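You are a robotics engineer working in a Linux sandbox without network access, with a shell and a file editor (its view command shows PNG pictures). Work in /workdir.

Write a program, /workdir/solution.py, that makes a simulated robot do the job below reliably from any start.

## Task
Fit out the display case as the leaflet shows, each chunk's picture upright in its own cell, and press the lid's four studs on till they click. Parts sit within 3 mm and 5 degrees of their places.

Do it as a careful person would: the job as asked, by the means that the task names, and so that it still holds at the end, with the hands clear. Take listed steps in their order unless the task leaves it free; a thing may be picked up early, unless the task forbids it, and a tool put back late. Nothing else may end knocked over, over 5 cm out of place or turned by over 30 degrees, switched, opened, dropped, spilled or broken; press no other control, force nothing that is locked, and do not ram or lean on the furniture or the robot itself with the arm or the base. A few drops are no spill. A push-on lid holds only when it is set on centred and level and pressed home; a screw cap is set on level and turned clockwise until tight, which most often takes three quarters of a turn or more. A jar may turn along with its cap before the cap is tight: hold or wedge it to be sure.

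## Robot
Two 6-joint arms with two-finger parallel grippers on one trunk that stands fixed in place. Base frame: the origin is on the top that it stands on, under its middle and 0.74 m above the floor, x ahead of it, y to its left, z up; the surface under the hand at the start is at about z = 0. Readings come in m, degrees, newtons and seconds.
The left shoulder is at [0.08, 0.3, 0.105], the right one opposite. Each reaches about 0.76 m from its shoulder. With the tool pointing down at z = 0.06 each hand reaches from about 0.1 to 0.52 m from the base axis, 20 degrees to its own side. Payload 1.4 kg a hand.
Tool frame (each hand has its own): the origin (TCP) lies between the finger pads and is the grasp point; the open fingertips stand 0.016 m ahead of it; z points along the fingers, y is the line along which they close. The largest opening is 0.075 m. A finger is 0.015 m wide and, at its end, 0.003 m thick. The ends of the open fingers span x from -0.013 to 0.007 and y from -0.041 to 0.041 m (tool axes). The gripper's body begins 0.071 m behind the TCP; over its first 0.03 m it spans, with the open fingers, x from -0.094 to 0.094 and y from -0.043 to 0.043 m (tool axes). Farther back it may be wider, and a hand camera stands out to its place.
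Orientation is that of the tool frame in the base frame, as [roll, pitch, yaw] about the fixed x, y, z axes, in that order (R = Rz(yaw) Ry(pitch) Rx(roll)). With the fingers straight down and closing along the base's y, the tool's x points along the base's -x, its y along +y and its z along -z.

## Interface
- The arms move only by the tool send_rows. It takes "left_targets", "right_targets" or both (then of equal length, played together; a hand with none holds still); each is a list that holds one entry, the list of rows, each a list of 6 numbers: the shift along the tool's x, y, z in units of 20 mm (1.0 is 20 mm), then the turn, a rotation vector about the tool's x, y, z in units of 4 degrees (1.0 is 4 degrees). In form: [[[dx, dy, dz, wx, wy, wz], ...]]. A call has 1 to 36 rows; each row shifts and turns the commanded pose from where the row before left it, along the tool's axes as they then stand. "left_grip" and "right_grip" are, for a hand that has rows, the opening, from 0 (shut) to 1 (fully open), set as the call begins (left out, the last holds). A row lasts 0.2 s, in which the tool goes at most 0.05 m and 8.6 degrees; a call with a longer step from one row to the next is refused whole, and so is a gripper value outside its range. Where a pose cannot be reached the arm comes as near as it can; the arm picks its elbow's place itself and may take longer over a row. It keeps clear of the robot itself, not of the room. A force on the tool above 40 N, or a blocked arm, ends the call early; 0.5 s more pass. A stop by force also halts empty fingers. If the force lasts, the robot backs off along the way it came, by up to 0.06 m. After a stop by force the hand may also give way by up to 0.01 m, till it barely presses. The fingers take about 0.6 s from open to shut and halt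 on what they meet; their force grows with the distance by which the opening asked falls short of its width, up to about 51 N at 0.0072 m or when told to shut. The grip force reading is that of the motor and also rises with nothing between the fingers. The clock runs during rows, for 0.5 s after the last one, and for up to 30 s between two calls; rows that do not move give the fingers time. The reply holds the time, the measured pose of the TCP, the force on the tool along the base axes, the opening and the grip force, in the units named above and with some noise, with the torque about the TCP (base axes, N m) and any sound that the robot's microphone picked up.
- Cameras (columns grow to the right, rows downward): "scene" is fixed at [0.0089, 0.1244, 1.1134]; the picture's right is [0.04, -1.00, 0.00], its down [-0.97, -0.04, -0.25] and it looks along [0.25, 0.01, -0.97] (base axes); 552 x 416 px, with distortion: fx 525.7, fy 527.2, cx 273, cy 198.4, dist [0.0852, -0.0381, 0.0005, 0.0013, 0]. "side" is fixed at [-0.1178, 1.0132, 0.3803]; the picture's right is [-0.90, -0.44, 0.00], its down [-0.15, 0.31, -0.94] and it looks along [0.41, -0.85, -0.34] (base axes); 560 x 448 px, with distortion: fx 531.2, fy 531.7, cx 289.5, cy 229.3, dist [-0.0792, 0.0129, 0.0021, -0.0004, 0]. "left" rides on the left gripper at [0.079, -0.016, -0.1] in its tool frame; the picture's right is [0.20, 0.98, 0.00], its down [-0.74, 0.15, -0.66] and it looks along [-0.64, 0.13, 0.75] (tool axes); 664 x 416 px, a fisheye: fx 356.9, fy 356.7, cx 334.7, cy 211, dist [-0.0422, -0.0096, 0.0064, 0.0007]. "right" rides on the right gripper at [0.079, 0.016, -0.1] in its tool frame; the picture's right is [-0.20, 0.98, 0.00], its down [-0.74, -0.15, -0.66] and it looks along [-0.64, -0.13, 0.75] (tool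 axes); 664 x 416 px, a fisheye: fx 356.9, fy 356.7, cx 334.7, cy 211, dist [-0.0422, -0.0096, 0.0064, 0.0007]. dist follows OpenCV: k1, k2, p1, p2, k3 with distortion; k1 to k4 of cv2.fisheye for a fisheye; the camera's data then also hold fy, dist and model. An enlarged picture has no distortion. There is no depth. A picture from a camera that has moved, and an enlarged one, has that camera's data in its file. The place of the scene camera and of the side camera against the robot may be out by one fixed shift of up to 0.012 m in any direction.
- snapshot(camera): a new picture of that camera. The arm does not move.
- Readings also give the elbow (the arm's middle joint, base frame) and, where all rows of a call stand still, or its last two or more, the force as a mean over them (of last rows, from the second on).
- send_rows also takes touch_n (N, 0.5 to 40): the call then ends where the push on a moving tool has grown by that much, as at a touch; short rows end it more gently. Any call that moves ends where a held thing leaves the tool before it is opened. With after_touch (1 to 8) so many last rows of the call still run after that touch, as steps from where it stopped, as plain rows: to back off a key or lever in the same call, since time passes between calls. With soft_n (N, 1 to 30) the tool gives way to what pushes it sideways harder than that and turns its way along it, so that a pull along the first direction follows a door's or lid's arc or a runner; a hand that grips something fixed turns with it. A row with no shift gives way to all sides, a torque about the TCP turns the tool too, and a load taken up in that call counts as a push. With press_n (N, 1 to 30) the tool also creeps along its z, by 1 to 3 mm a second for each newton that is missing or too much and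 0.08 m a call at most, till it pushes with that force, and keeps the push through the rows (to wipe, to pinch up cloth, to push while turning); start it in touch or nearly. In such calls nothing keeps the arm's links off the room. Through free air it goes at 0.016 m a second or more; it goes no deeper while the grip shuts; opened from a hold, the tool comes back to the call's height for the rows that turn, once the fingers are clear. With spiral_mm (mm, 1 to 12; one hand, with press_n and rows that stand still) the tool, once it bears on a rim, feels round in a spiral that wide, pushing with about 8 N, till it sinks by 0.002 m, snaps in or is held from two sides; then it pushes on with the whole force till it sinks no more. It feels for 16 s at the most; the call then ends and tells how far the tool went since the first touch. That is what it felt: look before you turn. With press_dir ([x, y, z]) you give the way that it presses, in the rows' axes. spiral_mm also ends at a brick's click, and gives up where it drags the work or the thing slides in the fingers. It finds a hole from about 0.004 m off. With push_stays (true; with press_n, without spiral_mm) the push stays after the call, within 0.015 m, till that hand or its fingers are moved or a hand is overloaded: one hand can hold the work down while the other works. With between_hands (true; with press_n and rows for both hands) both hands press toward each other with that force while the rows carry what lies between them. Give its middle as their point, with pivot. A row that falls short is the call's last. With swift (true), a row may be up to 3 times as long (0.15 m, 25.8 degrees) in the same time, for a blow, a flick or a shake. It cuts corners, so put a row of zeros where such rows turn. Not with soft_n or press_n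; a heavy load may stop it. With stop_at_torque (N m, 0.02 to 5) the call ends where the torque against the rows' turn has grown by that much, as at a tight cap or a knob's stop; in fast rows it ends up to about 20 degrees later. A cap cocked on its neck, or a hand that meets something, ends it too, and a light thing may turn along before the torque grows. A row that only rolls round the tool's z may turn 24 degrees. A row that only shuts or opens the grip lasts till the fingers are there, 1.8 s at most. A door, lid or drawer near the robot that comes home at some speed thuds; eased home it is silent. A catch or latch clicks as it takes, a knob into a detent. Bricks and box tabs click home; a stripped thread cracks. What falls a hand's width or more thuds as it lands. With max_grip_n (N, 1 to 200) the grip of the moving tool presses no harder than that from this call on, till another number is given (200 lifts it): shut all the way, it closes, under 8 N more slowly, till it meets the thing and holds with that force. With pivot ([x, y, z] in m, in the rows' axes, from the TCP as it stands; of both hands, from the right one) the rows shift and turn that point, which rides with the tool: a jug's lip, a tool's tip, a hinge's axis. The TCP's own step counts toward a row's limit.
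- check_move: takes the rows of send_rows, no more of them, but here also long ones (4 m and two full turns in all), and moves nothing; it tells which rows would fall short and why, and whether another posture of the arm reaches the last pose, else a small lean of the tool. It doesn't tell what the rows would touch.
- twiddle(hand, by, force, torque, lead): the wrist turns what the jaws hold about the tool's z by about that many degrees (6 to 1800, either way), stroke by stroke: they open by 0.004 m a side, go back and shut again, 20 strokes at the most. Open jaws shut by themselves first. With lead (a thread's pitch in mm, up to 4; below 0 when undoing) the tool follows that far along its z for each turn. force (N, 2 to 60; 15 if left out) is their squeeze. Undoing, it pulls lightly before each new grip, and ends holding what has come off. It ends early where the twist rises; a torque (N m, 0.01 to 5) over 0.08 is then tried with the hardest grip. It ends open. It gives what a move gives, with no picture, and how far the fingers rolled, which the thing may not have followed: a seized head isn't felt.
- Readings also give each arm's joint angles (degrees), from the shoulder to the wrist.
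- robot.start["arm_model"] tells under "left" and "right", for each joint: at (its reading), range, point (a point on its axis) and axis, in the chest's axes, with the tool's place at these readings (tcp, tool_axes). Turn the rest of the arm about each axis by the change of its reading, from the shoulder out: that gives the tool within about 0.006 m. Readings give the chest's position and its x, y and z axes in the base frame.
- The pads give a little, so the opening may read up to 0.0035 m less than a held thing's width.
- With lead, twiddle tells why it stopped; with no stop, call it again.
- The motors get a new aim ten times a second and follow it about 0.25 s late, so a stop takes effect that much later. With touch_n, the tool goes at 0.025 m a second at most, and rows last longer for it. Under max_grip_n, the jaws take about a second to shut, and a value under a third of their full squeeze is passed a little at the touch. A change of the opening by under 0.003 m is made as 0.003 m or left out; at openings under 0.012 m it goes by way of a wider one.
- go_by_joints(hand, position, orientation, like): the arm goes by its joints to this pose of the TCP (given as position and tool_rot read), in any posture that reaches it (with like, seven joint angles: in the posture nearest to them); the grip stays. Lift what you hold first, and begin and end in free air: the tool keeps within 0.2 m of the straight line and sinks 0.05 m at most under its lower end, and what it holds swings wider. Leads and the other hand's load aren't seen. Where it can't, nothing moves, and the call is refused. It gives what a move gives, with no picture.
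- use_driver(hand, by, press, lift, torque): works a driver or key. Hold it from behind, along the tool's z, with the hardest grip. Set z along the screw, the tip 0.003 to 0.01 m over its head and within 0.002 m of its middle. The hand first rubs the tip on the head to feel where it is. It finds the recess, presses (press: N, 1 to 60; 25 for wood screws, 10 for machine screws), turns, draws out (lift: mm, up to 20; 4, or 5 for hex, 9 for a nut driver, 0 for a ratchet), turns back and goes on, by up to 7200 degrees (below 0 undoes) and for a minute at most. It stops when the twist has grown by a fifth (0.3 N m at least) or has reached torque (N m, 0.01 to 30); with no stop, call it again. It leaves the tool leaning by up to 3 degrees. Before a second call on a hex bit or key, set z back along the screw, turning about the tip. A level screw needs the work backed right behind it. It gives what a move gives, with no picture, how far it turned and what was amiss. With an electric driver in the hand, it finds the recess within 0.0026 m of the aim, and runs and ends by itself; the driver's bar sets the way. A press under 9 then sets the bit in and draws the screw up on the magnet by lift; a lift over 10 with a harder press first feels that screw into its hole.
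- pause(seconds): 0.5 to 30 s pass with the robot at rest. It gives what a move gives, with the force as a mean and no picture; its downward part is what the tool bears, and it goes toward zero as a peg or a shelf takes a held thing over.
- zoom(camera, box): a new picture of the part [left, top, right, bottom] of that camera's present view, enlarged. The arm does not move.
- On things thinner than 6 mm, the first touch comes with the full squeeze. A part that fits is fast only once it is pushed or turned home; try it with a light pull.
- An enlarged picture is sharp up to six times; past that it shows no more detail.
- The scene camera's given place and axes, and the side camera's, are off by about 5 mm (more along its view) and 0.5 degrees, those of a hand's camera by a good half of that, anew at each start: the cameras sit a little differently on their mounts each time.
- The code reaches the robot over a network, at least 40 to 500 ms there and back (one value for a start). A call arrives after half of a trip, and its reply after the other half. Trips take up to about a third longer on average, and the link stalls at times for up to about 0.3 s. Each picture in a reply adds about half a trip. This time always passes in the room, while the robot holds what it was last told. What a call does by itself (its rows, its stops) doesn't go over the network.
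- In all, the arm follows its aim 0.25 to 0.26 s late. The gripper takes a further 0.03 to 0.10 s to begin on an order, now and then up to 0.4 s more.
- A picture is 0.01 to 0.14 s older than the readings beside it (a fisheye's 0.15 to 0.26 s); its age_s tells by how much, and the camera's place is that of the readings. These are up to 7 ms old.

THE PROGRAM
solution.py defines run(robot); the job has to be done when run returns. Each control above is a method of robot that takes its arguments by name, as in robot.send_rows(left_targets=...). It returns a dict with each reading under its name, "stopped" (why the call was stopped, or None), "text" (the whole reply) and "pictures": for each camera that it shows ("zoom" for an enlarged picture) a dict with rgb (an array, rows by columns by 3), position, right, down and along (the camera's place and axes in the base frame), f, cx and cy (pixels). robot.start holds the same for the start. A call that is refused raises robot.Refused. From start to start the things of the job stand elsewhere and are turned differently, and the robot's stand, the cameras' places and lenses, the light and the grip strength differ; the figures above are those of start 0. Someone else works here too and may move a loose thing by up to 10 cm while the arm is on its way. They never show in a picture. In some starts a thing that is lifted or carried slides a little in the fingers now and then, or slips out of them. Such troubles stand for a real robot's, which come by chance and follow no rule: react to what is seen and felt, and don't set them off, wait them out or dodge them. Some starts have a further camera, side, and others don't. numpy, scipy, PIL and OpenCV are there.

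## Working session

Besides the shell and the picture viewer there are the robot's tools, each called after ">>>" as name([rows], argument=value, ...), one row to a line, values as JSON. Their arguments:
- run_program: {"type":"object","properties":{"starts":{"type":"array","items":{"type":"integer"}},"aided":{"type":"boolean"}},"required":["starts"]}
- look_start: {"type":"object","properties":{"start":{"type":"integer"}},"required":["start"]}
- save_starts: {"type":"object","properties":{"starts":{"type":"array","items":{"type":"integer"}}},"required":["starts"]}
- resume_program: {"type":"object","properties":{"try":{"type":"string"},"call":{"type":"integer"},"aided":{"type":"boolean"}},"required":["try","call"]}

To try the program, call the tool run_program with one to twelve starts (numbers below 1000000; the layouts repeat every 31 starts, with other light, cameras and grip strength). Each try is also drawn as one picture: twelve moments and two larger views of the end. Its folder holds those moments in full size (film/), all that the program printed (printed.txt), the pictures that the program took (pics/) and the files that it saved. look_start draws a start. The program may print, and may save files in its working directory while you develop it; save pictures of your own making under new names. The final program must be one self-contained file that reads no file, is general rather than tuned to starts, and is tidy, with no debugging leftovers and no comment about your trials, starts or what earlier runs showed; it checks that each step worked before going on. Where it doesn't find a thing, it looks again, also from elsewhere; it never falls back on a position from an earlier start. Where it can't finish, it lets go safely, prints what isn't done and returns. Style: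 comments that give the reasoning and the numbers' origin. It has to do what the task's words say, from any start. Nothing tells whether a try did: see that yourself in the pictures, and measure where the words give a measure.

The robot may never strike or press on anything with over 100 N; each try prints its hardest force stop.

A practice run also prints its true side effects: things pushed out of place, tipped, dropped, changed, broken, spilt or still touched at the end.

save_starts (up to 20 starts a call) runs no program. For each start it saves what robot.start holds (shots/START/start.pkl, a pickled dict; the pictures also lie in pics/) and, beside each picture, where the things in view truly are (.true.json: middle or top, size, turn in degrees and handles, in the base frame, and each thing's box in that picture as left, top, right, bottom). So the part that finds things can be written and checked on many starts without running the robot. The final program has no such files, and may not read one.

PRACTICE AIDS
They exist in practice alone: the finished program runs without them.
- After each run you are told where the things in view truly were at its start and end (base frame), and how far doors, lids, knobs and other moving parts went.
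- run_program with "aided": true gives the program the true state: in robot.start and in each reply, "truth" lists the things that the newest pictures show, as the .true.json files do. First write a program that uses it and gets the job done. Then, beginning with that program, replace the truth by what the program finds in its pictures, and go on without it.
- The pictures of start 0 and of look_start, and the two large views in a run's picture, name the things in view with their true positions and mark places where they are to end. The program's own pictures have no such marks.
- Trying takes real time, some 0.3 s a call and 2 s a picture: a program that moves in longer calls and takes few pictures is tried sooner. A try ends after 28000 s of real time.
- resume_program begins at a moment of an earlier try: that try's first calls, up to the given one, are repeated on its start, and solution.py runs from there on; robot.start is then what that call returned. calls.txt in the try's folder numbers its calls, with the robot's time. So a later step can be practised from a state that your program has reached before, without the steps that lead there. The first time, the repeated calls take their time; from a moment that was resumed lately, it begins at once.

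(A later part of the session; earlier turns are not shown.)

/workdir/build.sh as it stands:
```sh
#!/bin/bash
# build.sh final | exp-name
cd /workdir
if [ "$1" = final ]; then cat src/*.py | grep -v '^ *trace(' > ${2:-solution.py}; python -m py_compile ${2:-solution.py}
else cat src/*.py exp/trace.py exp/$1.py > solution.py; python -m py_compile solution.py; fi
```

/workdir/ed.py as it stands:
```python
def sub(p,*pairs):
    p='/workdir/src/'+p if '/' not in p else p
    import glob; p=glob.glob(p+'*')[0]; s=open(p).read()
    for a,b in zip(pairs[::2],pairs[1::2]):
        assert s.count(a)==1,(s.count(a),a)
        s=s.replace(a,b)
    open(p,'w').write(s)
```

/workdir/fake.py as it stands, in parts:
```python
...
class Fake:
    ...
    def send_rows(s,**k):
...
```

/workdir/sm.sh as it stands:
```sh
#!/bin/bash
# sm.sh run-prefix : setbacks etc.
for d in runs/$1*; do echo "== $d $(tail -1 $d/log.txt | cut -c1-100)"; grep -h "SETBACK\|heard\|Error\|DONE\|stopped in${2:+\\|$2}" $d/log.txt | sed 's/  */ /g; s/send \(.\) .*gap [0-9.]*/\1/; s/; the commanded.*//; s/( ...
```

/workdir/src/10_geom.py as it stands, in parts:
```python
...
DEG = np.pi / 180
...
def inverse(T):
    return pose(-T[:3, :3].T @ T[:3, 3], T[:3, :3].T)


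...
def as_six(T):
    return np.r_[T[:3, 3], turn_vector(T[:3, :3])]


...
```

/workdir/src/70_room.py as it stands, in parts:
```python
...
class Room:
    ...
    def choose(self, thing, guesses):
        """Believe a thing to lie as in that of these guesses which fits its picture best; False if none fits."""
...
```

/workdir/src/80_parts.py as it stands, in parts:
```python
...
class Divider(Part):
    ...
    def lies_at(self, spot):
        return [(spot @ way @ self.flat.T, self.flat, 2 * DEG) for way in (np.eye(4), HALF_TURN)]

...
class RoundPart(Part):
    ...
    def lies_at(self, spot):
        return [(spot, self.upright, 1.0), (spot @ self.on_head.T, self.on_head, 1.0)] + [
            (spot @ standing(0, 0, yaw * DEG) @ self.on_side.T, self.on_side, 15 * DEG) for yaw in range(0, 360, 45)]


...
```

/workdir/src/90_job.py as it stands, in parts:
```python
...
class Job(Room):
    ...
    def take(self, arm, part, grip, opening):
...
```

```bash
cd /workdir && sed -n 232,262p src/90_job.py; cat src/00_head.py src/10_geom.py
```

```text
    def close_on(self, arm, part, lie, grip):
        """Shut the fingers on a part. If they do not meet it, they open again."""
        T, opening = part.T @ grip, arm.gap
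        if length(apart(arm.T, T)[:3]) > 1.2 * MM:
            arm.move(T)
        trace("at grasp", apart(arm.T, T) / U_)
        arm.grip(0)
        part.handled = True
        if not lie.width[0] - 2 * MM < arm.gap < lie.width[1] + 2 * MM:
            arm.grip(opening)
            self.belief.loosen(part, in_own_axes(part.T, spread([5 * MM, 5 * MM, 0], [0, 0, 0.1])))
            return False
        part.ride_on(arm)
        arm.load, part.lie, part.shape, part.fitted = part, lie, lie.shape, False
        part.settle_in(inverse(grip))
        return True

    def sight_part(self, arm, part):
        picture = self.picture(arm.side)
        if part.parent is not self.belief:
            self.sight(self.rack if part.parent is self.rack else self.case, picture)
        self.sight(part, picture)
        if part.in_doubt:       # from afar, the ways in which a part may lie look much alike
            T = part.T
            if part in self.studs:
                picture = self.close_up(arm.side, carry(T, STUD.spread_points(1.8)))
            self.choose(part, [(picture, *guess) for guess in part.lies_at(T @ inverse(part.lie.T))])
            part.in_doubt = False
            self.expect(part, T)

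"""Fit out the display case: four dividers, eight picture chunks, the lid and its four studs.

The arms' readings are off by millimetres and degrees, and the slots leave half a millimetre, so every
part is aimed by sight: models of the things are fitted to the pictures, and one Kalman filter joins
these fits with the readings. A step that does not check out raises Setback and is planned anew.

Lengths are in metres and angles in radians, unless a comment says otherwise.
"""

import contextlib
import copy
import functools
import itertools

import cv2
import numpy as np
from scipy.optimize import linprog
from scipy.spatial import ConvexHull

MM = 0.001
DEG = np.pi / 180
UP = np.array([0.0, 0.0, 1.0])


# ---------------------------------------------------------------- poses
# A pose is a 4 x 4 matrix; a small change of one is six numbers, shift then turn.

def turn(vector):
    return cv2.Rodrigues(np.asarray(vector, float))[0]


def turn_vector(R):
    return cv2.Rodrigues(np.ascontiguousarray(R))[0].ravel()


def pose(place=(0, 0, 0), R=None):
    T = np.eye(4)
    T[:3, 3] = place
    if R is not None:
        T[:3, :3] = R
    return T


def standing(x, y, yaw=0.0, z=0.0):
    """Pose of an upright thing."""
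    return pose((x, y, z), turn(UP * yaw))


def yaw_of(T):
    return np.arctan2(T[1, 0], T[0, 0])


def lean_of(T):
    return np.arccos(np.clip(T[2, 2], -1, 1))


def wrap(angle):
    return (angle + np.pi) % (2 * np.pi) - np.pi


def inverse(T):
    return pose(-T[:3, :3].T @ T[:3, 3], T[:3, :3].T)


def carry(T, points):
    return np.asarray(points, float) @ T[:3, :3].T + T[:3, 3]


def shifted(T, by):
    return pose(T[:3, 3] + by, T[:3, :3])


def nudge(six):
    return pose(six[:3], turn(six[3:]))


def as_six(T):
    return np.r_[T[:3, 3], turn_vector(T[:3, :3])]


def apart(A, B):
    """Shift and turn, in the outer frame, that take pose A to pose B."""
    return np.r_[B[:3, 3] - A[:3, 3], turn_vector(B[:3, :3] @ A[:3, :3].T)]


def advanced(T, six):
    return pose(T[:3, 3] + six[:3], turn(six[3:]) @ T[:3, :3])


def adjoint(T):
    """Takes a small change in T's own frame to the same change in the outer frame."""
    R = T[:3, :3]
    return np.block([[R, np.cross(T[:3, 3], R.T).T], [np.zeros((3, 3)), R]])


def spread(shift, angle):
    """Covariance of a pose from its standard deviations (one or three of each kind)."""
    return np.diag(np.r_[np.ones(3) * shift, np.ones(3) * angle] ** 2)


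def in_own_axes(T, cov):
    """A covariance along the outer frame's axes, restated along those of T."""
    A = adjoint(pose(R=T[:3, :3]))
    return A.T @ cov @ A


def unit(v):
    return v / (np.linalg.norm(v, axis=-1, keepdims=True) + 1e-12)


def length(v):
    return float(np.linalg.norm(v))
```

```bash
cd /workdir && cat > /tmp/p.py <<'EOF'
from ed import sub
sub('90','''            self.choose(part, [(picture, *guess) for guess in part.lies_at(T @ inverse(part.lie.T))])
''','''            self.choose(part, [(picture, *guess) for guess in [(T, part.lie, DEG), *part.lies_at(T @ inverse(part.lie.T))]])
''')
sub('65','''            rows = []
            for T in commands[first:first + 36]:
                rows.append((as_six(inverse(self.command) @ T) / self.ROW).tolist())
                self.command = T
            self.take(self.robot.send_rows(**{self.side + "_targets": [rows]}, **options))
''','''            poses = [self.command, *commands[first:first + 36]]
            rows = [(as_six(inverse(A) @ B) / self.ROW).tolist() for A, B in zip(poses, poses[1:])]
            self.take(self.robot.send_rows(**{self.side + "_targets": [rows]}, **options))
            self.command = poses[-1]
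''')
EOF
PYTHONPATH=. python /tmp/p.py && ./build.sh e5
```

```text
(no output)
```

>>> run_program(starts=[21,23,24,25,26,27,28,29,30,18,17,20], aided=true)

```text
start 21: the program ran to its end; ended at 661 s after 352 calls; force stops 0; side effects: none; picture: runs/027_start21/film.png
truly, at the start (base frame, m): display case middle [0.35, 0.204, 0.024], turned -92.0 degrees; long divider middle [0.393, 0.543, 0.019], turned -88.0 degrees; short divider middle [0.297, 0.539, 0.019], turned -88.0 degrees; short divider middle [0.329, 0.54, 0.019], turned -88.0 degrees; short divider middle [0.361, 0.542, 0.019], turned -88.0 degrees; red painted chunk middle [0.172, -0.129, 0.01], turned -131.0 degrees; yellow painted chunk middle [0.142, 0.211, 0.01], turned -62.0 degrees; blue painted chunk middle [0.288, -0.194, 0.01], turned -143.0 degrees; pink painted chunk middle [0.105, 0.088, 0.01], turned -15.0 degrees; green painted chunk middle [0.455, 0.019, 0.01], turned 158.0 degrees; black painted chunk middle [0.358, -0.122, 0.01], turned -55.0 degrees; orange painted chunk middle [0.293, -0.019, 0.01], turned -67.0 degrees; purple painted chunk middle [0.231, 0.253, 0.01], turned -163.0 degrees; clear lid middle [0.528, -0.184, 0.012], turned -114.0 degrees; press stud middle [0.197, 0.352, 0.008], turned -89.0 degrees; press stud middle [0.457, 0.424, 0.008], turned 108.0 degrees
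truly, at the end (base frame, m): display case middle [0.35, 0.204, 0.024], turned -92.0 degrees; long divider middle [0.35, 0.204, 0.022], turned -92.0 degrees; short divider middle [0.347, 0.136, 0.022], turned 178.0 degrees; short divider middle [0.352, 0.271, 0.022], turned 178.0 degrees; short divider middle [0.35, 0.204, 0.022], turned 178.0 degrees; red painted chunk middle [0.385, 0.305, 0.018], turned -93.0 degrees; yellow painted chunk middle [0.383, 0.237, 0.018], turned -92.0 degrees; blue painted chunk middle [0.378, 0.169, 0.018], turned -93.0 degrees; pink painted chunk middle [0.378, 0.101, 0.018], turned -92.0 degrees; green painted chunk middle [0.323, 0.307, 0.018], turned -92.0 degrees; black painted chunk middle [0.321, 0.239, 0.018], turned -92.0 degrees; orange painted chunk middle [0.319, 0.171, 0.018], turned -92.0 degrees; purple painted chunk middle [0.315, 0.103, 0.018], turned -92.0 degrees; clear lid middle [0.35, 0.204, 0.048], turned -92.0 degrees; press stud middle [0.197, 0.352, 0.008], turned -89.0 degrees; press stud middle [0.457, 0.424, 0.008], turned 108.0 degrees

start 23: the program ran to its end; ended at 978 s after 425 calls; force stops 0; side effects: none; picture: runs/027_start23/film.png
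truly, at the start (base frame, m): display case middle [0.351, 0.188, 0.024], turned -90.0 degrees; long divider middle [0.312, 0.588, 0.019], turned -61.0 degrees; short divider middle [0.228, 0.541, 0.019], turned -61.0 degrees; short divider middle [0.256, 0.556, 0.019], turned -61.0 degrees; short divider middle [0.284, 0.572, 0.019], turned -61.0 degrees; red painted chunk middle [0.243, -0.008, 0.01], turned 18.0 degrees; yellow painted chunk middle [0.23, 0.2, 0.01], turned 135.0 degrees; blue painted chunk middle [0.241, -0.124, 0.01], turned 138.0 degrees; pink painted chunk middle [0.097, -0.01, 0.01], turned 104.0 degrees; green painted chunk middle [0.32, -0.322, 0.01], turned -32.0 degrees; black painted chunk middle [0.264, -0.289, 0.01], turned 91.0 degrees; orange painted chunk middle [0.305, -0.047, 0.01], turned -95.0 degrees; purple painted chunk middle [0.478, 0.165, 0.01], turned -127.0 degrees; clear lid middle [0.536, -0.155, 0.012], turned -68.0 degrees; press stud middle [0.158, 0.344, 0.008], turned -76.0 degrees; press stud middle [0.435, 0.372, 0.008], turned 71.0 degrees
truly, at the end (base frame, m): display case middle [0.351, 0.188, 0.024], turned -90.0 degrees; long divider middle [0.35, 0.188, 0.022], turned -90.0 degrees; short divider middle [0.351, 0.12, 0.022], turned -180.0 degrees; short divider middle [0.35, 0.256, 0.022], turned -179.0 degrees; short divider middle [0.35, 0.188, 0.022], turned -180.0 degrees; red painted chunk middle [0.38, 0.29, 0.018], turned -90.0 degrees; yellow painted chunk middle [0.381, 0.221, 0.018], turned -89.0 degrees; blue painted chunk middle [0.382, 0.153, 0.018], turned -90.0 degrees; pink painted chunk middle [0.381, 0.087, 0.018], turned -89.0 degrees; green painted chunk middle [0.318, 0.29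, 0.018], turned -89.0 degrees; black painted chunk middle [0.321, 0.221, 0.018], turned -90.0 degrees; orange painted chunk middle [0.321, 0.155, 0.018], turned -90.0 degrees; purple painted chunk middle [0.32, 0.085, 0.018], turned -90.0 degrees; clear lid middle [0.351, 0.187, 0.048], turned 90.0 degrees; press stud middle [0.158, 0.344, 0.008], turned -76.0 degrees; press stud middle [0.435, 0.372, 0.008], turned 71.0 degrees

start 24: the program ran to its end; ended at 966 s after 498 calls; force stops 0; side effects: none; picture: runs/027_start24/film.png
truly, at the start (base frame, m): display case middle [0.333, -0.023, 0.024], turned 99.0 degrees; long divider middle [0.371, 0.352, 0.019], turned -88.0 degrees; short divider middle [0.275, 0.349, 0.019], turned -88.0 degrees; short divider middle [0.307, 0.35, 0.019], turned -88.0 degrees; short divider middle [0.339, 0.351, 0.019], turned -88.0 degrees; red painted chunk middle [0.49, -0.141, 0.01], turned 46.0 degrees; yellow painted chunk middle [0.376, -0.223, 0.01], turned 151.0 degrees; blue painted chunk middle [0.318, -0.421, 0.01], turned -19.0 degrees; pink painted chunk middle [0.176, -0.061, 0.01], turned 156.0 degrees; green painted chunk middle [0.17, -0.219, 0.01], turned 119.0 degrees; black painted chunk middle [0.261, -0.528, 0.01], turned 112.0 degrees; orange painted chunk middle [0.391, -0.565, 0.01], turned -131.0 degrees; purple painted chunk middle [0.211, -0.384, 0.01], turned -154.0 degrees; clear lid middle [0.509, -0.366, 0.012], turned 84.0 degrees; press stud middle [0.084, 0.091, 0.008], turned 161.0 degrees; press stud middle [0.255, 0.228, 0.008], turned -10.0 degrees
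truly, at the end (base frame, m): display case middle [0.335, -0.023, 0.024], turned 99.0 degrees; long divider middle [0.334, -0.023, 0.022], turned -81.0 degrees; short divider middle [0.324, 0.045, 0.022], turned 9.0 degrees; short divider middle [0.345, -0.09, 0.022], turned 9.0 degrees; short divider middle [0.334, -0.023, 0.022], turned 9.0 degrees; red painted chunk middle [0.319, -0.128, 0.018], turned 99.0 degrees; yellow painted chunk middle [0.309, -0.062, 0.018], turned 99.0 degrees; blue painted chunk middle [0.298, 0.006, 0.018], turned 99.0 degrees; pink painted chunk middle [0.288, 0.072, 0.018], turned 99.0 degrees; green painted chunk middle [0.381, -0.119, 0.018], turned 98.0 degrees; black painted chunk middle [0.369, -0.052, 0.018], turned 100.0 degrees; orange painted chunk middle [0.36, 0.016, 0.018], turned 99.0 degrees; purple painted chunk middle [0.349, 0.085, 0.018], turned 99.0 degrees; clear lid middle [0.334, -0.022, 0.048], turned 99.0 degrees; press stud middle [0.084, 0.091, 0.008], turned 161.0 degrees; press stud middle [0.248, 0.104, 0.048], turned -32.0 degrees

start 25: the program ran to its end; ended at 819 s after 413 calls; force stops 0; side effects: none; picture: runs/027_start25/film.png
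truly, at the start (base frame, m): display case middle [0.359, 0.214, 0.024], turned -95.0 degrees; long divider middle [0.262, 0.529, 0.019], turned -106.0 degrees; short divider middle [0.169, 0.555, 0.019], turned -106.0 degrees; short divider middle [0.2, 0.547, 0.019], turned -106.0 degrees; short divider middle [0.231, 0.538, 0.019], turned -106.0 degrees; red painted chunk middle [0.141, -0.176, 0.01], turned 51.0 degrees; yellow painted chunk middle [0.206, 0.145, 0.01], turned 113.0 degrees; blue painted chunk middle [0.211, -0.2, 0.01], turned -79.0 degrees; pink painted chunk middle [0.093, 0.005, 0.01], turned 0.0 degrees; green painted chunk middle [0.259, -0.033, 0.01], turned 44.0 degrees; black painted chunk middle [0.315, -0.107, 0.01], turned 78.0 degrees; orange painted chunk middle [0.184, -0.276, 0.01], turned -27.0 degrees; purple painted chunk middle [0.229, -0.094, 0.01], turned -145.0 degrees; clear lid middle [0.468, -0.124, 0.012], turned -81.0 degrees; press stud middle [0.634, 0.599, 0.008], turned -45.0 degrees; press stud middle [0.501, 0.328, 0.008], turned -156.0 degrees
truly, at the end (base frame, m): display case middle [0.361, 0.215, 0.024], turned -96.0 degrees; long divider middle [0.361, 0.215, 0.022], turned -96.0 degrees; short divider middle [0.354, 0.147, 0.022], turned 174.0 degrees; short divider middle [0.368, 0.282, 0.022], turned 174.0 degrees; short divider middle [0.361, 0.214, 0.022], turned 174.0 degrees; red painted chunk middle [0.399, 0.312, 0.018], turned -95.0 degrees; blue painted chunk middle [0.386, 0.179, 0.018], turned -95.0 degrees; pink painted chunk middle [0.381, 0.111, 0.018], turned -95.0 degrees; green painted chunk middle [0.338, 0.32, 0.018], turned -94.0 degrees; black painted chunk middle [0.332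, 0.252, 0.018], turned -96.0 degrees; orange painted chunk middle [0.327, 0.185, 0.018], turned -96.0 degrees; purple painted chunk middle [0.318, 0.117, 0.018], turned -96.0 degrees; clear lid middle [0.361, 0.214, 0.048], turned -96.0 degrees; press stud middle [0.634, 0.599, 0.008], turned -45.0 degrees; press stud middle [0.411, 0.07, 0.05], turned 20.0 degrees; press stud middle [0.499, 0.139, 0.008], turned -138.0 degrees

start 26: the program ran to its end; ended at 964 s after 404 calls; force stops 0; side effects: none; picture: runs/027_start26/film.png
truly, at the start (base frame, m): display case middle [0.301, 0.147, 0.024], turned -1.0 degrees; long divider middle [0.384, 0.382, 0.019], turned -113.0 degrees; short divider middle [0.295, 0.419, 0.019], turned -113.0 degrees; short divider middle [0.325, 0.407, 0.019], turned -113.0 degrees; short divider middle [0.354, 0.395, 0.019], turned -113.0 degrees; red painted chunk middle [0.307, -0.077, 0.01], turned -103.0 degrees; yellow painted chunk middle [0.221, -0.145, 0.01], turned -152.0 degrees; blue painted chunk middle [0.347, -0.229, 0.01], turned -176.0 degrees; pink painted chunk middle [0.299, 0.001, 0.01], turned -156.0 degrees; green painted chunk middle [0.171, -0.251, 0.01], turned 22.0 degrees; black painted chunk middle [0.29, -0.259, 0.01], turned 164.0 degrees; orange painted chunk middle [0.236, -0.036, 0.01], turned 98.0 degrees; purple painted chunk middle [0.152, -0.048, 0.01], turned 132.0 degrees; clear lid middle [0.546, -0.068, 0.012], turned 11.0 degrees; press stud middle [0.264, 0.561, 0.008], turned -77.0 degrees; press stud middle [0.28, 0.297, 0.008], turned 129.0 degrees
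truly, at the end (base frame, m): display case middle [0.302, 0.148, 0.024], turned -1.0 degrees; long divider middle [0.301, 0.148, 0.022], turned 179.0 degrees; short divider middle [0.37, 0.147, 0.022], turned 89.0 degrees; short divider middle [0.233, 0.15, 0.022], turned 89.0 degrees; short divider middle [0.301, 0.148, 0.022], turned 89.0 degrees; red painted chunk middle [0.2, 0.182, 0.018], turned -2.0 degrees; yellow painted chunk middle [0.268, 0.181, 0.018], turned -1.0 degrees; blue painted chunk middle [0.336, 0.178, 0.018], turned -2.0 degrees; pink painted chunk middle [0.404, 0.177, 0.018], turned -1.0 degrees; green painted chunk middle [0.198, 0.119, 0.018], turned -2.0 degrees; black painted chunk middle [0.266, 0.119, 0.018], turned -2.0 degrees; orange painted chunk middle [0.334, 0.117, 0.018], turned -1.0 degrees; purple painted chunk middle [0.402, 0.113, 0.018], turned -1.0 degrees; clear lid middle [0.302, 0.149, 0.048], turned -1.0 degrees; press stud middle [0.264, 0.561, 0.008], turned -77.0 degrees; press stud middle [0.28, 0.297, 0.008], turned 129.0 degrees

start 27: the program ran to its end; ended at 948 s after 437 calls; force stops 0; side effects: none; picture: runs/027_start27/film.png
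truly, at the start (base frame, m): display case middle [0.306, 0.116, 0.024], turned 9.0 degrees; long divider middle [0.319, 0.394, 0.019], turned -73.0 degrees; short divider middle [0.227, 0.366, 0.019], turned -73.0 degrees; short divider middle [0.257, 0.375, 0.019], turned -73.0 degrees; short divider middle [0.288, 0.385, 0.019], turned -73.0 degrees; red painted chunk middle [0.252, -0.109, 0.01], turned 163.0 degrees; yellow painted chunk middle [0.398, -0.308, 0.01], turned -171.0 degrees; blue painted chunk middle [0.207, -0.034, 0.01], turned -84.0 degrees; pink painted chunk middle [0.438, -0.084, 0.01], turned -162.0 degrees; green painted chunk middle [0.084, -0.121, 0.01], turned -147.0 degrees; black painted chunk middle [0.156, -0.269, 0.01], turned 151.0 degrees; orange painted chunk middle [0.194, -0.205, 0.01], turned -105.0 degrees; purple painted chunk middle [0.346, -0.138, 0.01], turned 123.0 degrees; clear lid middle [0.56, -0.318, 0.012], turned -72.0 degrees; press stud middle [0.464, 0.607, 0.008], turned -94.0 degrees; press stud middle [0.389, 0.431, 0.008], turned 51.0 degrees
truly, at the end (base frame, m): display case middle [0.304, 0.117, 0.024], turned 9.0 degrees; long divider middle [0.304, 0.117, 0.022], turned 9.0 degrees; short divider middle [0.371, 0.128, 0.022], turned -81.0 degrees; short divider middle [0.237, 0.106, 0.022], turned -81.0 degrees; short divider middle [0.304, 0.117, 0.022], turned -81.0 degrees; red painted chunk middle [0.199, 0.13, 0.018], turned 9.0 degrees; yellow painted chunk middle [0.266, 0.144, 0.018], turned 9.0 degrees; blue painted chunk middle [0.333, 0.153, 0.018], turned 9.0 degrees; pink painted chunk middle [0.401, 0.163, 0.018], turned 9.0 degrees; green painted chunk middle [0.209, 0.071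, 0.018], turned 9.0 degrees; black painted chunk middle [0.276, 0.082, 0.018], turned 9.0 degrees; orange painted chunk middle [0.343, 0.091, 0.018], turned 9.0 degrees; purple painted chunk middle [0.409, 0.104, 0.018], turned 9.0 degrees; clear lid middle [0.304, 0.116, 0.048], turned -171.0 degrees; press stud middle [0.464, 0.607, 0.008], turned -94.0 degrees; press stud middle [0.431, 0.203, 0.05], turned 76.0 degrees

start 28: the program ran to its end; ended at 882 s after 403 calls; force stops 0; side effects: none; picture: runs/027_start28/film.png
truly, at the start (base frame, m): display case middle [0.338, 0.2, 0.024], turned -90.0 degrees; long divider middle [0.318, 0.584, 0.019], turned -67.0 degrees; short divider middle [0.23, 0.546, 0.019], turned -67.0 degrees; short divider middle [0.26, 0.559, 0.019], turned -67.0 degrees; short divider middle [0.289, 0.572, 0.019], turned -67.0 degrees; red painted chunk middle [0.132, 0.081, 0.01], turned -36.0 degrees; yellow painted chunk middle [0.268, -0.153, 0.01], turned -120.0 degrees; blue painted chunk middle [0.338, 0.0, 0.01], turned 75.0 degrees; pink painted chunk middle [0.227, 0.299, 0.01], turned 21.0 degrees; green painted chunk middle [0.436, -0.175, 0.01], turned -94.0 degrees; black painted chunk middle [0.101, -0.179, 0.01], turned 73.0 degrees; orange painted chunk middle [0.299, -0.085, 0.01], turned 79.0 degrees; purple painted chunk middle [0.484, 0.103, 0.01], turned 40.0 degrees; clear lid middle [0.576, -0.123, 0.012], turned -92.0 degrees; press stud middle [0.444, 0.364, 0.008], turned 68.0 degrees; press stud middle [0.287, 0.412, 0.008], turned 53.0 degrees
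truly, at the end (base frame, m): display case middle [0.338, 0.2, 0.024], turned -90.0 degrees; long divider middle [0.337, 0.2, 0.022], turned -90.0 degrees; short divider middle [0.338, 0.133, 0.022], turned -180.0 degrees; short divider middle [0.337, 0.268, 0.022], turned -180.0 degrees; short divider middle [0.337, 0.201, 0.022], turned -180.0 degrees; red painted chunk middle [0.37, 0.303, 0.018], turned -90.0 degrees; yellow painted chunk middle [0.368, 0.234, 0.018], turned -90.0 degrees; blue painted chunk middle [0.369, 0.166, 0.018], turned -89.0 degrees; pink painted chunk middle [0.368, 0.098, 0.018], turned -90.0 degrees; green painted chunk middle [0.306, 0.302, 0.018], turned -90.0 degrees; black painted chunk middle [0.307, 0.235, 0.018], turned -89.0 degrees; orange painted chunk middle [0.306, 0.166, 0.018], turned -89.0 degrees; purple painted chunk middle [0.307, 0.099, 0.018], turned -90.0 degrees; clear lid middle [0.338, 0.201, 0.048], turned -90.0 degrees; press stud middle [0.444, 0.364, 0.008], turned 68.0 degrees; press stud middle [0.287, 0.412, 0.008], turned 53.0 degrees

start 29: the program ran to its end; ended at 819 s after 404 calls; force stops 0; side effects: none; picture: runs/027_start29/film.png
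truly, at the start (base frame, m): display case middle [0.351, 0.208, 0.024], turned -87.0 degrees; long divider middle [0.425, 0.555, 0.019], turned -95.0 degrees; short divider middle [0.329, 0.564, 0.019], turned -95.0 degrees; short divider middle [0.361, 0.561, 0.019], turned -95.0 degrees; short divider middle [0.393, 0.558, 0.019], turned -95.0 degrees; red painted chunk middle [0.451, -0.232, 0.01], turned 151.0 degrees; yellow painted chunk middle [0.215, 0.075, 0.01], turned -155.0 degrees; blue painted chunk middle [0.167, -0.106, 0.01], turned -9.0 degrees; pink painted chunk middle [0.475, 0.151, 0.01], turned 6.0 degrees; green painted chunk middle [0.148, -0.176, 0.01], turned -111.0 degrees; black painted chunk middle [0.205, -0.291, 0.01], turned -19.0 degrees; orange painted chunk middle [0.298, -0.275, 0.01], turned 60.0 degrees; purple painted chunk middle [0.328, -0.077, 0.01], turned -139.0 degrees; clear lid middle [0.556, -0.083, 0.012], turned -10.0 degrees; press stud middle [0.365, 0.444, 0.008], turned 167.0 degrees; press stud middle [0.245, 0.332, 0.008], turned -23.0 degrees
truly, at the end (base frame, m): display case middle [0.35, 0.208, 0.024], turned -87.0 degrees; long divider middle [0.35, 0.208, 0.022], turned 93.0 degrees; short divider middle [0.353, 0.14, 0.022], turned -177.0 degrees; short divider middle [0.346, 0.276, 0.022], turned -177.0 degrees; short divider middle [0.35, 0.208, 0.022], turned -177.0 degrees; red painted chunk middle [0.375, 0.311, 0.018], turned -87.0 degrees; yellow painted chunk middle [0.378, 0.244, 0.018], turned -87.0 degrees; blue painted chunk middle [0.382, 0.178, 0.018], turned -87.0 degrees; pink painted chunk middle [0.386, 0.107, 0.018], turned -87.0 degrees; green painted chunk middle [0.313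, 0.311, 0.018], turned -87.0 degrees; black painted chunk middle [0.318, 0.241, 0.018], turned -87.0 degrees; orange painted chunk middle [0.319, 0.172, 0.018], turned -87.0 degrees; purple painted chunk middle [0.325, 0.105, 0.018], turned -87.0 degrees; clear lid middle [0.351, 0.209, 0.048], turned 93.0 degrees; press stud middle [0.365, 0.444, 0.008], turned 167.0 degrees; press stud middle [0.245, 0.332, 0.008], turned -23.0 degrees

start 30: the program ran to its end; ended at 921 s after 416 calls; force stops 0; side effects: none; picture: runs/027_start30/film.png
truly, at the start (base frame, m): display case middle [0.345, 0.159, 0.024], turned -87.0 degrees; long divider middle [0.359, 0.463, 0.019], turned -68.0 degrees; short divider middle [0.27, 0.428, 0.019], turned -68.0 degrees; short divider middle [0.3, 0.44, 0.019], turned -68.0 degrees; short divider middle [0.329, 0.452, 0.019], turned -68.0 degrees; red painted chunk middle [0.176, -0.067, 0.01], turned 76.0 degrees; yellow painted chunk middle [0.221, 0.178, 0.01], turned -109.0 degrees; blue painted chunk middle [0.215, -0.23, 0.01], turned -12.0 degrees; pink painted chunk middle [0.228, 0.0, 0.01], turned 59.0 degrees; green painted chunk middle [0.121, 0.155, 0.01], turned 139.0 degrees; black painted chunk middle [0.169, -0.18, 0.01], turned 0.0 degrees; orange painted chunk middle [0.204, 0.081, 0.01], turned 10.0 degrees; purple painted chunk middle [0.299, -0.038, 0.01], turned 113.0 degrees; clear lid middle [0.522, -0.188, 0.012], turned 135.0 degrees; press stud middle [0.452, 0.33, 0.008], turned 176.0 degrees; press stud middle [0.498, 0.28, 0.008], turned 119.0 degrees
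truly, at the end (base frame, m): display case middle [0.34, 0.166, 0.024], turned -87.0 degrees; long divider middle [0.34, 0.166, 0.022], turned -87.0 degrees; short divider middle [0.344, 0.098, 0.022], turned 3.0 degrees; short divider middle [0.336, 0.234, 0.022], turned 3.0 degrees; short divider middle [0.34, 0.166, 0.022], turned 3.0 degrees; red painted chunk middle [0.366, 0.268, 0.018], turned -87.0 degrees; yellow painted chunk middle [0.371, 0.201, 0.018], turned -87.0 degrees; blue painted chunk middle [0.373, 0.134, 0.018], turned -86.0 degrees; pink painted chunk middle [0.378, 0.066, 0.018], turned -87.0 degrees; green painted chunk middle [0.302, 0.265, 0.018], turned -87.0 degrees; black painted chunk middle [0.308, 0.198, 0.018], turned -86.0 degrees; orange painted chunk middle [0.311, 0.13, 0.018], turned -87.0 degrees; purple painted chunk middle [0.314, 0.063, 0.018], turned -86.0 degrees; clear lid middle [0.34, 0.165, 0.048], turned 94.0 degrees; press stud middle [0.452, 0.33, 0.008], turned 176.0 degrees; press stud middle [0.413, 0.031, 0.05], turned 97.0 degrees

start 18: the program ran to its end; ended at 826 s after 425 calls; force stops 0; side effects: none; picture: runs/027_start18/film.png
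truly, at the start (base frame, m): display case middle [0.336, 0.169, 0.024], turned 91.0 degrees; long divider middle [0.483, 0.53, 0.019], turned -98.0 degrees; short divider middle [0.388, 0.544, 0.019], turned -98.0 degrees; short divider middle [0.42, 0.539, 0.019], turned -98.0 degrees; short divider middle [0.451, 0.535, 0.019], turned -98.0 degrees; red painted chunk middle [0.341, -0.033, 0.01], turned 11.0 degrees; yellow painted chunk middle [0.091, 0.099, 0.01], turned -111.0 degrees; blue painted chunk middle [0.183, -0.132, 0.01], turned 156.0 degrees; pink painted chunk middle [0.472, 0.3, 0.01], turned -165.0 degrees; green painted chunk middle [0.158, -0.268, 0.01], turned 157.0 degrees; black painted chunk middle [0.173, 0.081, 0.01], turned 136.0 degrees; orange painted chunk middle [0.127, -0.06, 0.01], turned -119.0 degrees; purple painted chunk middle [0.18, 0.209, 0.01], turned 114.0 degrees; clear lid middle [0.565, -0.148, 0.012], turned -15.0 degrees; press stud middle [0.354, 0.442, 0.008], turned 70.0 degrees; press stud middle [0.32, 0.521, 0.008], turned 106.0 degrees
truly, at the end (base frame, m): display case middle [0.336, 0.168, 0.024], turned 91.0 degrees; long divider middle [0.336, 0.168, 0.022], turned 91.0 degrees; short divider middle [0.334, 0.236, 0.022], turned -179.0 degrees; short divider middle [0.337, 0.101, 0.022], turned -179.0 degrees; short divider middle [0.335, 0.168, 0.022], turned -179.0 degrees; red painted chunk middle [0.306, 0.067, 0.018], turned 91.0 degrees; yellow painted chunk middle [0.304, 0.134, 0.018], turned 91.0 degrees; blue painted chunk middle [0.303, 0.203, 0.018], turned 91.0 degrees; pink painted chunk middle [0.303, 0.27, 0.018], turned 91.0 degrees; green painted chunk middle [0.367, 0.068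, 0.018], turned 91.0 degrees; black painted chunk middle [0.367, 0.136, 0.018], turned 91.0 degrees; orange painted chunk middle [0.365, 0.203, 0.018], turned 91.0 degrees; purple painted chunk middle [0.364, 0.271, 0.018], turned 91.0 degrees; clear lid middle [0.337, 0.169, 0.048], turned 91.0 degrees; press stud middle [0.273, 0.028, 0.05], turned -5.0 degrees; press stud middle [0.268, 0.306, 0.048], turned 77.0 degrees

start 17: the program ran to its end; ended at 1235 s after 680 calls; force stops 0; side effects: none; picture: runs/027_start17/film.png
truly, at the start (base frame, m): display case middle [0.303, -0.155, 0.024], turned 91.0 degrees; long divider middle [0.318, 0.217, 0.019], turned -97.0 degrees; short divider middle [0.223, 0.228, 0.019], turned -97.0 degrees; short divider middle [0.255, 0.224, 0.019], turned -97.0 degrees; short divider middle [0.286, 0.221, 0.019], turned -97.0 degrees; red painted chunk middle [0.463, -0.284, 0.01], turned 102.0 degrees; yellow painted chunk middle [0.192, -0.359, 0.01], turned -16.0 degrees; blue painted chunk middle [0.129, -0.422, 0.01], turned 82.0 degrees; pink painted chunk middle [0.465, -0.138, 0.01], turned -113.0 degrees; green painted chunk middle [0.327, -0.501, 0.01], turned 129.0 degrees; black painted chunk middle [0.422, -0.529, 0.01], turned -104.0 degrees; orange painted chunk middle [0.393, -0.592, 0.01], turned -33.0 degrees; purple painted chunk middle [0.147, -0.222, 0.01], turned -172.0 degrees; clear lid middle [0.535, -0.403, 0.012], turned 2.0 degrees; press stud middle [0.453, -0.083, 0.008], turned -52.0 degrees; press stud middle [0.56, 0.331, 0.008], turned -92.0 degrees
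truly, at the end (base frame, m): display case middle [0.301, -0.154, 0.024], turned 92.0 degrees; long divider middle [0.301, -0.154, 0.022], turned -88.0 degrees; short divider middle [0.299, -0.087, 0.022], turned 2.0 degrees; short divider middle [0.303, -0.222, 0.022], turned -178.0 degrees; short divider middle [0.302, -0.154, 0.022], turned -178.0 degrees; red painted chunk middle [0.272, -0.257, 0.018], turned 92.0 degrees; yellow painted chunk middle [0.27, -0.19, 0.018], turned 91.0 degrees; blue painted chunk middle [0.268, -0.121, 0.018], turned 92.0 degrees; pink painted chunk middle [0.267, -0.054, 0.018], turned 92.0 degrees; green painted chunk middle [0.334, -0.255, 0.018], turned 91.0 degrees; black painted chunk middle [0.333, -0.188, 0.018], turned 91.0 degrees; orange painted chunk middle [0.331, -0.119, 0.018], turned 91.0 degrees; purple painted chunk middle [0.326, -0.053, 0.018], turned 91.0 degrees; clear lid middle [0.301, -0.155, 0.048], turned -88.0 degrees; press stud middle [0.363, -0.013, 0.05], turned 111.0 degrees; press stud middle [0.233, -0.017, 0.048], turned 178.0 degrees

start 20: the program ran to its end; ended at 2655 s after 1278 calls; force stops 0; side effects: none; picture: runs/027_start20/film.png
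truly, at the start (base frame, m): display case middle [0.166, 0.024, 0.024], turned 98.0 degrees; long divider middle [0.402, 0.313, 0.019], turned -99.0 degrees; short divider middle [0.308, 0.329, 0.019], turned -99.0 degrees; short divider middle [0.339, 0.323, 0.019], turned -99.0 degrees; short divider middle [0.371, 0.318, 0.019], turned -99.0 degrees; yellow painted chunk middle [0.239, -0.29, 0.01], turned -58.0 degrees; blue painted chunk middle [0.318, -0.154, 0.01], turned -105.0 degrees; pink painted chunk middle [0.182, -0.434, 0.01], turned -156.0 degrees; green painted chunk middle [0.406, -0.342, 0.01], turned 18.0 degrees; black painted chunk middle [0.234, -0.199, 0.01], turned -124.0 degrees; orange painted chunk middle [0.309, -0.22, 0.01], turned 63.0 degrees; purple painted chunk middle [0.355, -0.277, 0.01], turned 88.0 degrees; clear lid middle [0.58, -0.367, 0.012], turned -63.0 degrees; press stud middle [0.619, 0.312, 0.008], turned 104.0 degrees; press stud middle [0.343, 0.136, 0.008], turned 108.0 degrees; press stud middle [0.233, 0.352, 0.008], turned 168.0 degrees
truly, at the end (base frame, m): display case middle [0.163, 0.026, 0.024], turned 99.0 degrees; long divider middle [0.164, 0.026, 0.022], turned -81.0 degrees; short divider middle [0.153, 0.094, 0.022], turned -171.0 degrees; short divider middle [0.174, -0.041, 0.022], turned -171.0 degrees; short divider middle [0.164, 0.027, 0.022], turned -171.0 degrees; red painted chunk middle [0.147, -0.08, 0.018], turned 99.0 degrees; yellow painted chunk middle [0.138, -0.011, 0.018], turned 99.0 degrees; blue painted chunk middle [0.127, 0.055, 0.018], turned 99.0 degrees; pink painted chunk middle [0.119, 0.124, 0.018], turned 99.0 degrees; green painted chunk middle [0.209, -0.069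, 0.018], turned 99.0 degrees; black painted chunk middle [0.199, -0.003, 0.018], turned 99.0 degrees; orange painted chunk middle [0.188, 0.064, 0.018], turned 98.0 degrees; purple painted chunk middle [0.177, 0.132, 0.018], turned 99.0 degrees; clear lid middle [0.157, 0.045, 0.054], turned 99.0 degrees; press stud middle [0.619, 0.312, 0.008], turned 104.0 degrees; press stud middle [0.343, 0.136, 0.008], turned 108.0 degrees
Giving up: the stud 1 did not go over its pin.
Not fitted: stud 1, stud 2, stud 3, stud 4
```

```bash
cd /workdir; ./sm.sh 027 "" 16
```

```text
== runs/027_start17 
 234 55 r stopped in row 28 (right hand): the held thing left the tool
 240 57 SETBACK#1 the long divider has slipped from the hand @ install place slot_in see_both see_load
 708 203 SETBACK#2 the blue chunk was not where it had been @ install place fetch take sight_part sight
1016 328 SETBACK#3 the fingers missed the purple chunk @ install place fetch take
1200 403 SETBACK#4 the purple chunk does not sit in its place @ install place
1376 478 r stopped in row 4 (right hand): the held thing left the tool
1376 478 SETBACK#7 the right arm was held up @ install place bring travel follow
1538 532 l heard: snap
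1652 579 r heard: snap
 try: _run(robot); log('DONE')
AttributeError: 'Stud' object has no attribute 'costs'
== runs/027_start18 
 608 157 SETBACK#1 no room to fold the left arm @ install place bring may_go make_way park
1064 338 r stopped in row 9 (right hand): the held thing left the tool
1064 338 SETBACK#3 the right arm was held up @ install place bring travel follow
1202 387 l heard: snap
 try: _run(robot); log('DONE')
AttributeError: 'Stud' object has no attribute 'costs'
== runs/027_start20 5334 1200 DONE
 664 181 SETBACK#1 the pink chunk was not where it had been @ install place fetch take sight_part sight expect
1002 312 r stopped in row 7 (right hand): the held thing left the tool
1002 312 SETBACK#2 the right arm was held up @ install place fetch take withdraw move follow
1026 326 r stopped in row 6 (right hand): the held thing left the tool
1026 326 SETBACK#3 the right arm was held up @ install place fetch take withdraw move follow
1123 355 SETBACK#4 the lid does not sit in its place @ install place
1340 417 SETBACK#5 the case was not where it had been @ install place click_on line_up see_both sight
1605 460 SETBACK#6 the stud 1 did not go over its pin @ install place click_on
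3314 799 l stopped in row 9 (left hand): the held thing left the tool
3314 799 SETBACK#13 the left arm was held up @ install place fetch take withdraw move follow
3640 864 SETBACK#14 the stud 1 did not go over its pin @ install place click_on
5334 1200 DONE
== runs/027_start21 
 try: _run(robot); log('DONE')
AttributeError: 'Stud' object has no attribute 'costs'
== runs/027_start23 
 941 238 SETBACK#1 the green chunk was not where it had been @ install place fetch take sight_part sight expect
 try: _run(robot); log('DONE')
AttributeError: 'Stud' object has no attribute 'costs'
== runs/027_start24 
 575 116 l stopped in row 10 (left hand): the held thing left the tool
 575 116 SETBACK#1 the left arm was held up @ install place bring travel follow
 761 188 SETBACK#2 the yellow chunk does not sit in its place @ install place
1323 411 l head pan, tilt: [-3.8, 56.0] heard: snap
1399 439 r head pan, tilt: [-3.8, 56.0] heard: snap
 try: _run(robot); log('DONE')
AttributeError: 'Stud' object has no attribute 'costs'
== runs/027_start25 
1083 350 l stopped in row 4 (left hand): the held thing left the tool
1083 350 SETBACK#1 the left arm was held up @ install place bring travel follow
 try: _run(robot); log('DONE')
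AttributeError: 'Stud' object has no attribute 'costs'
== runs/027_start26 
 try: _run(robot); log('DONE')
AttributeError: 'Stud' object has no attribute 'costs'
== runs/027_start27 
1254 376 SETBACK#1 the lid does not sit in its place @ install place
 try: _run(robot); log('DONE')
AttributeError: 'Stud' object has no attribute 'costs'
== runs/027_start28 
 try: _run(robot); log('DONE')
AttributeError: 'Stud' object has no attribute 'costs'
== runs/027_start29 
 620 178 SETBACK#1 the blue chunk was not where it had been @ install place fetch take sight_part sight
 try: _run(robot); log('DONE')
AttributeError: 'Stud' object has no attribute 'costs'
== runs/027_start30 
1067 278 SETBACK#1 the black chunk was not where it had been @ install place fetch take sight_part sight expect
 try: _run(robot); log('DONE')
AttributeError: 'Stud' object has no attribute 'costs'
```

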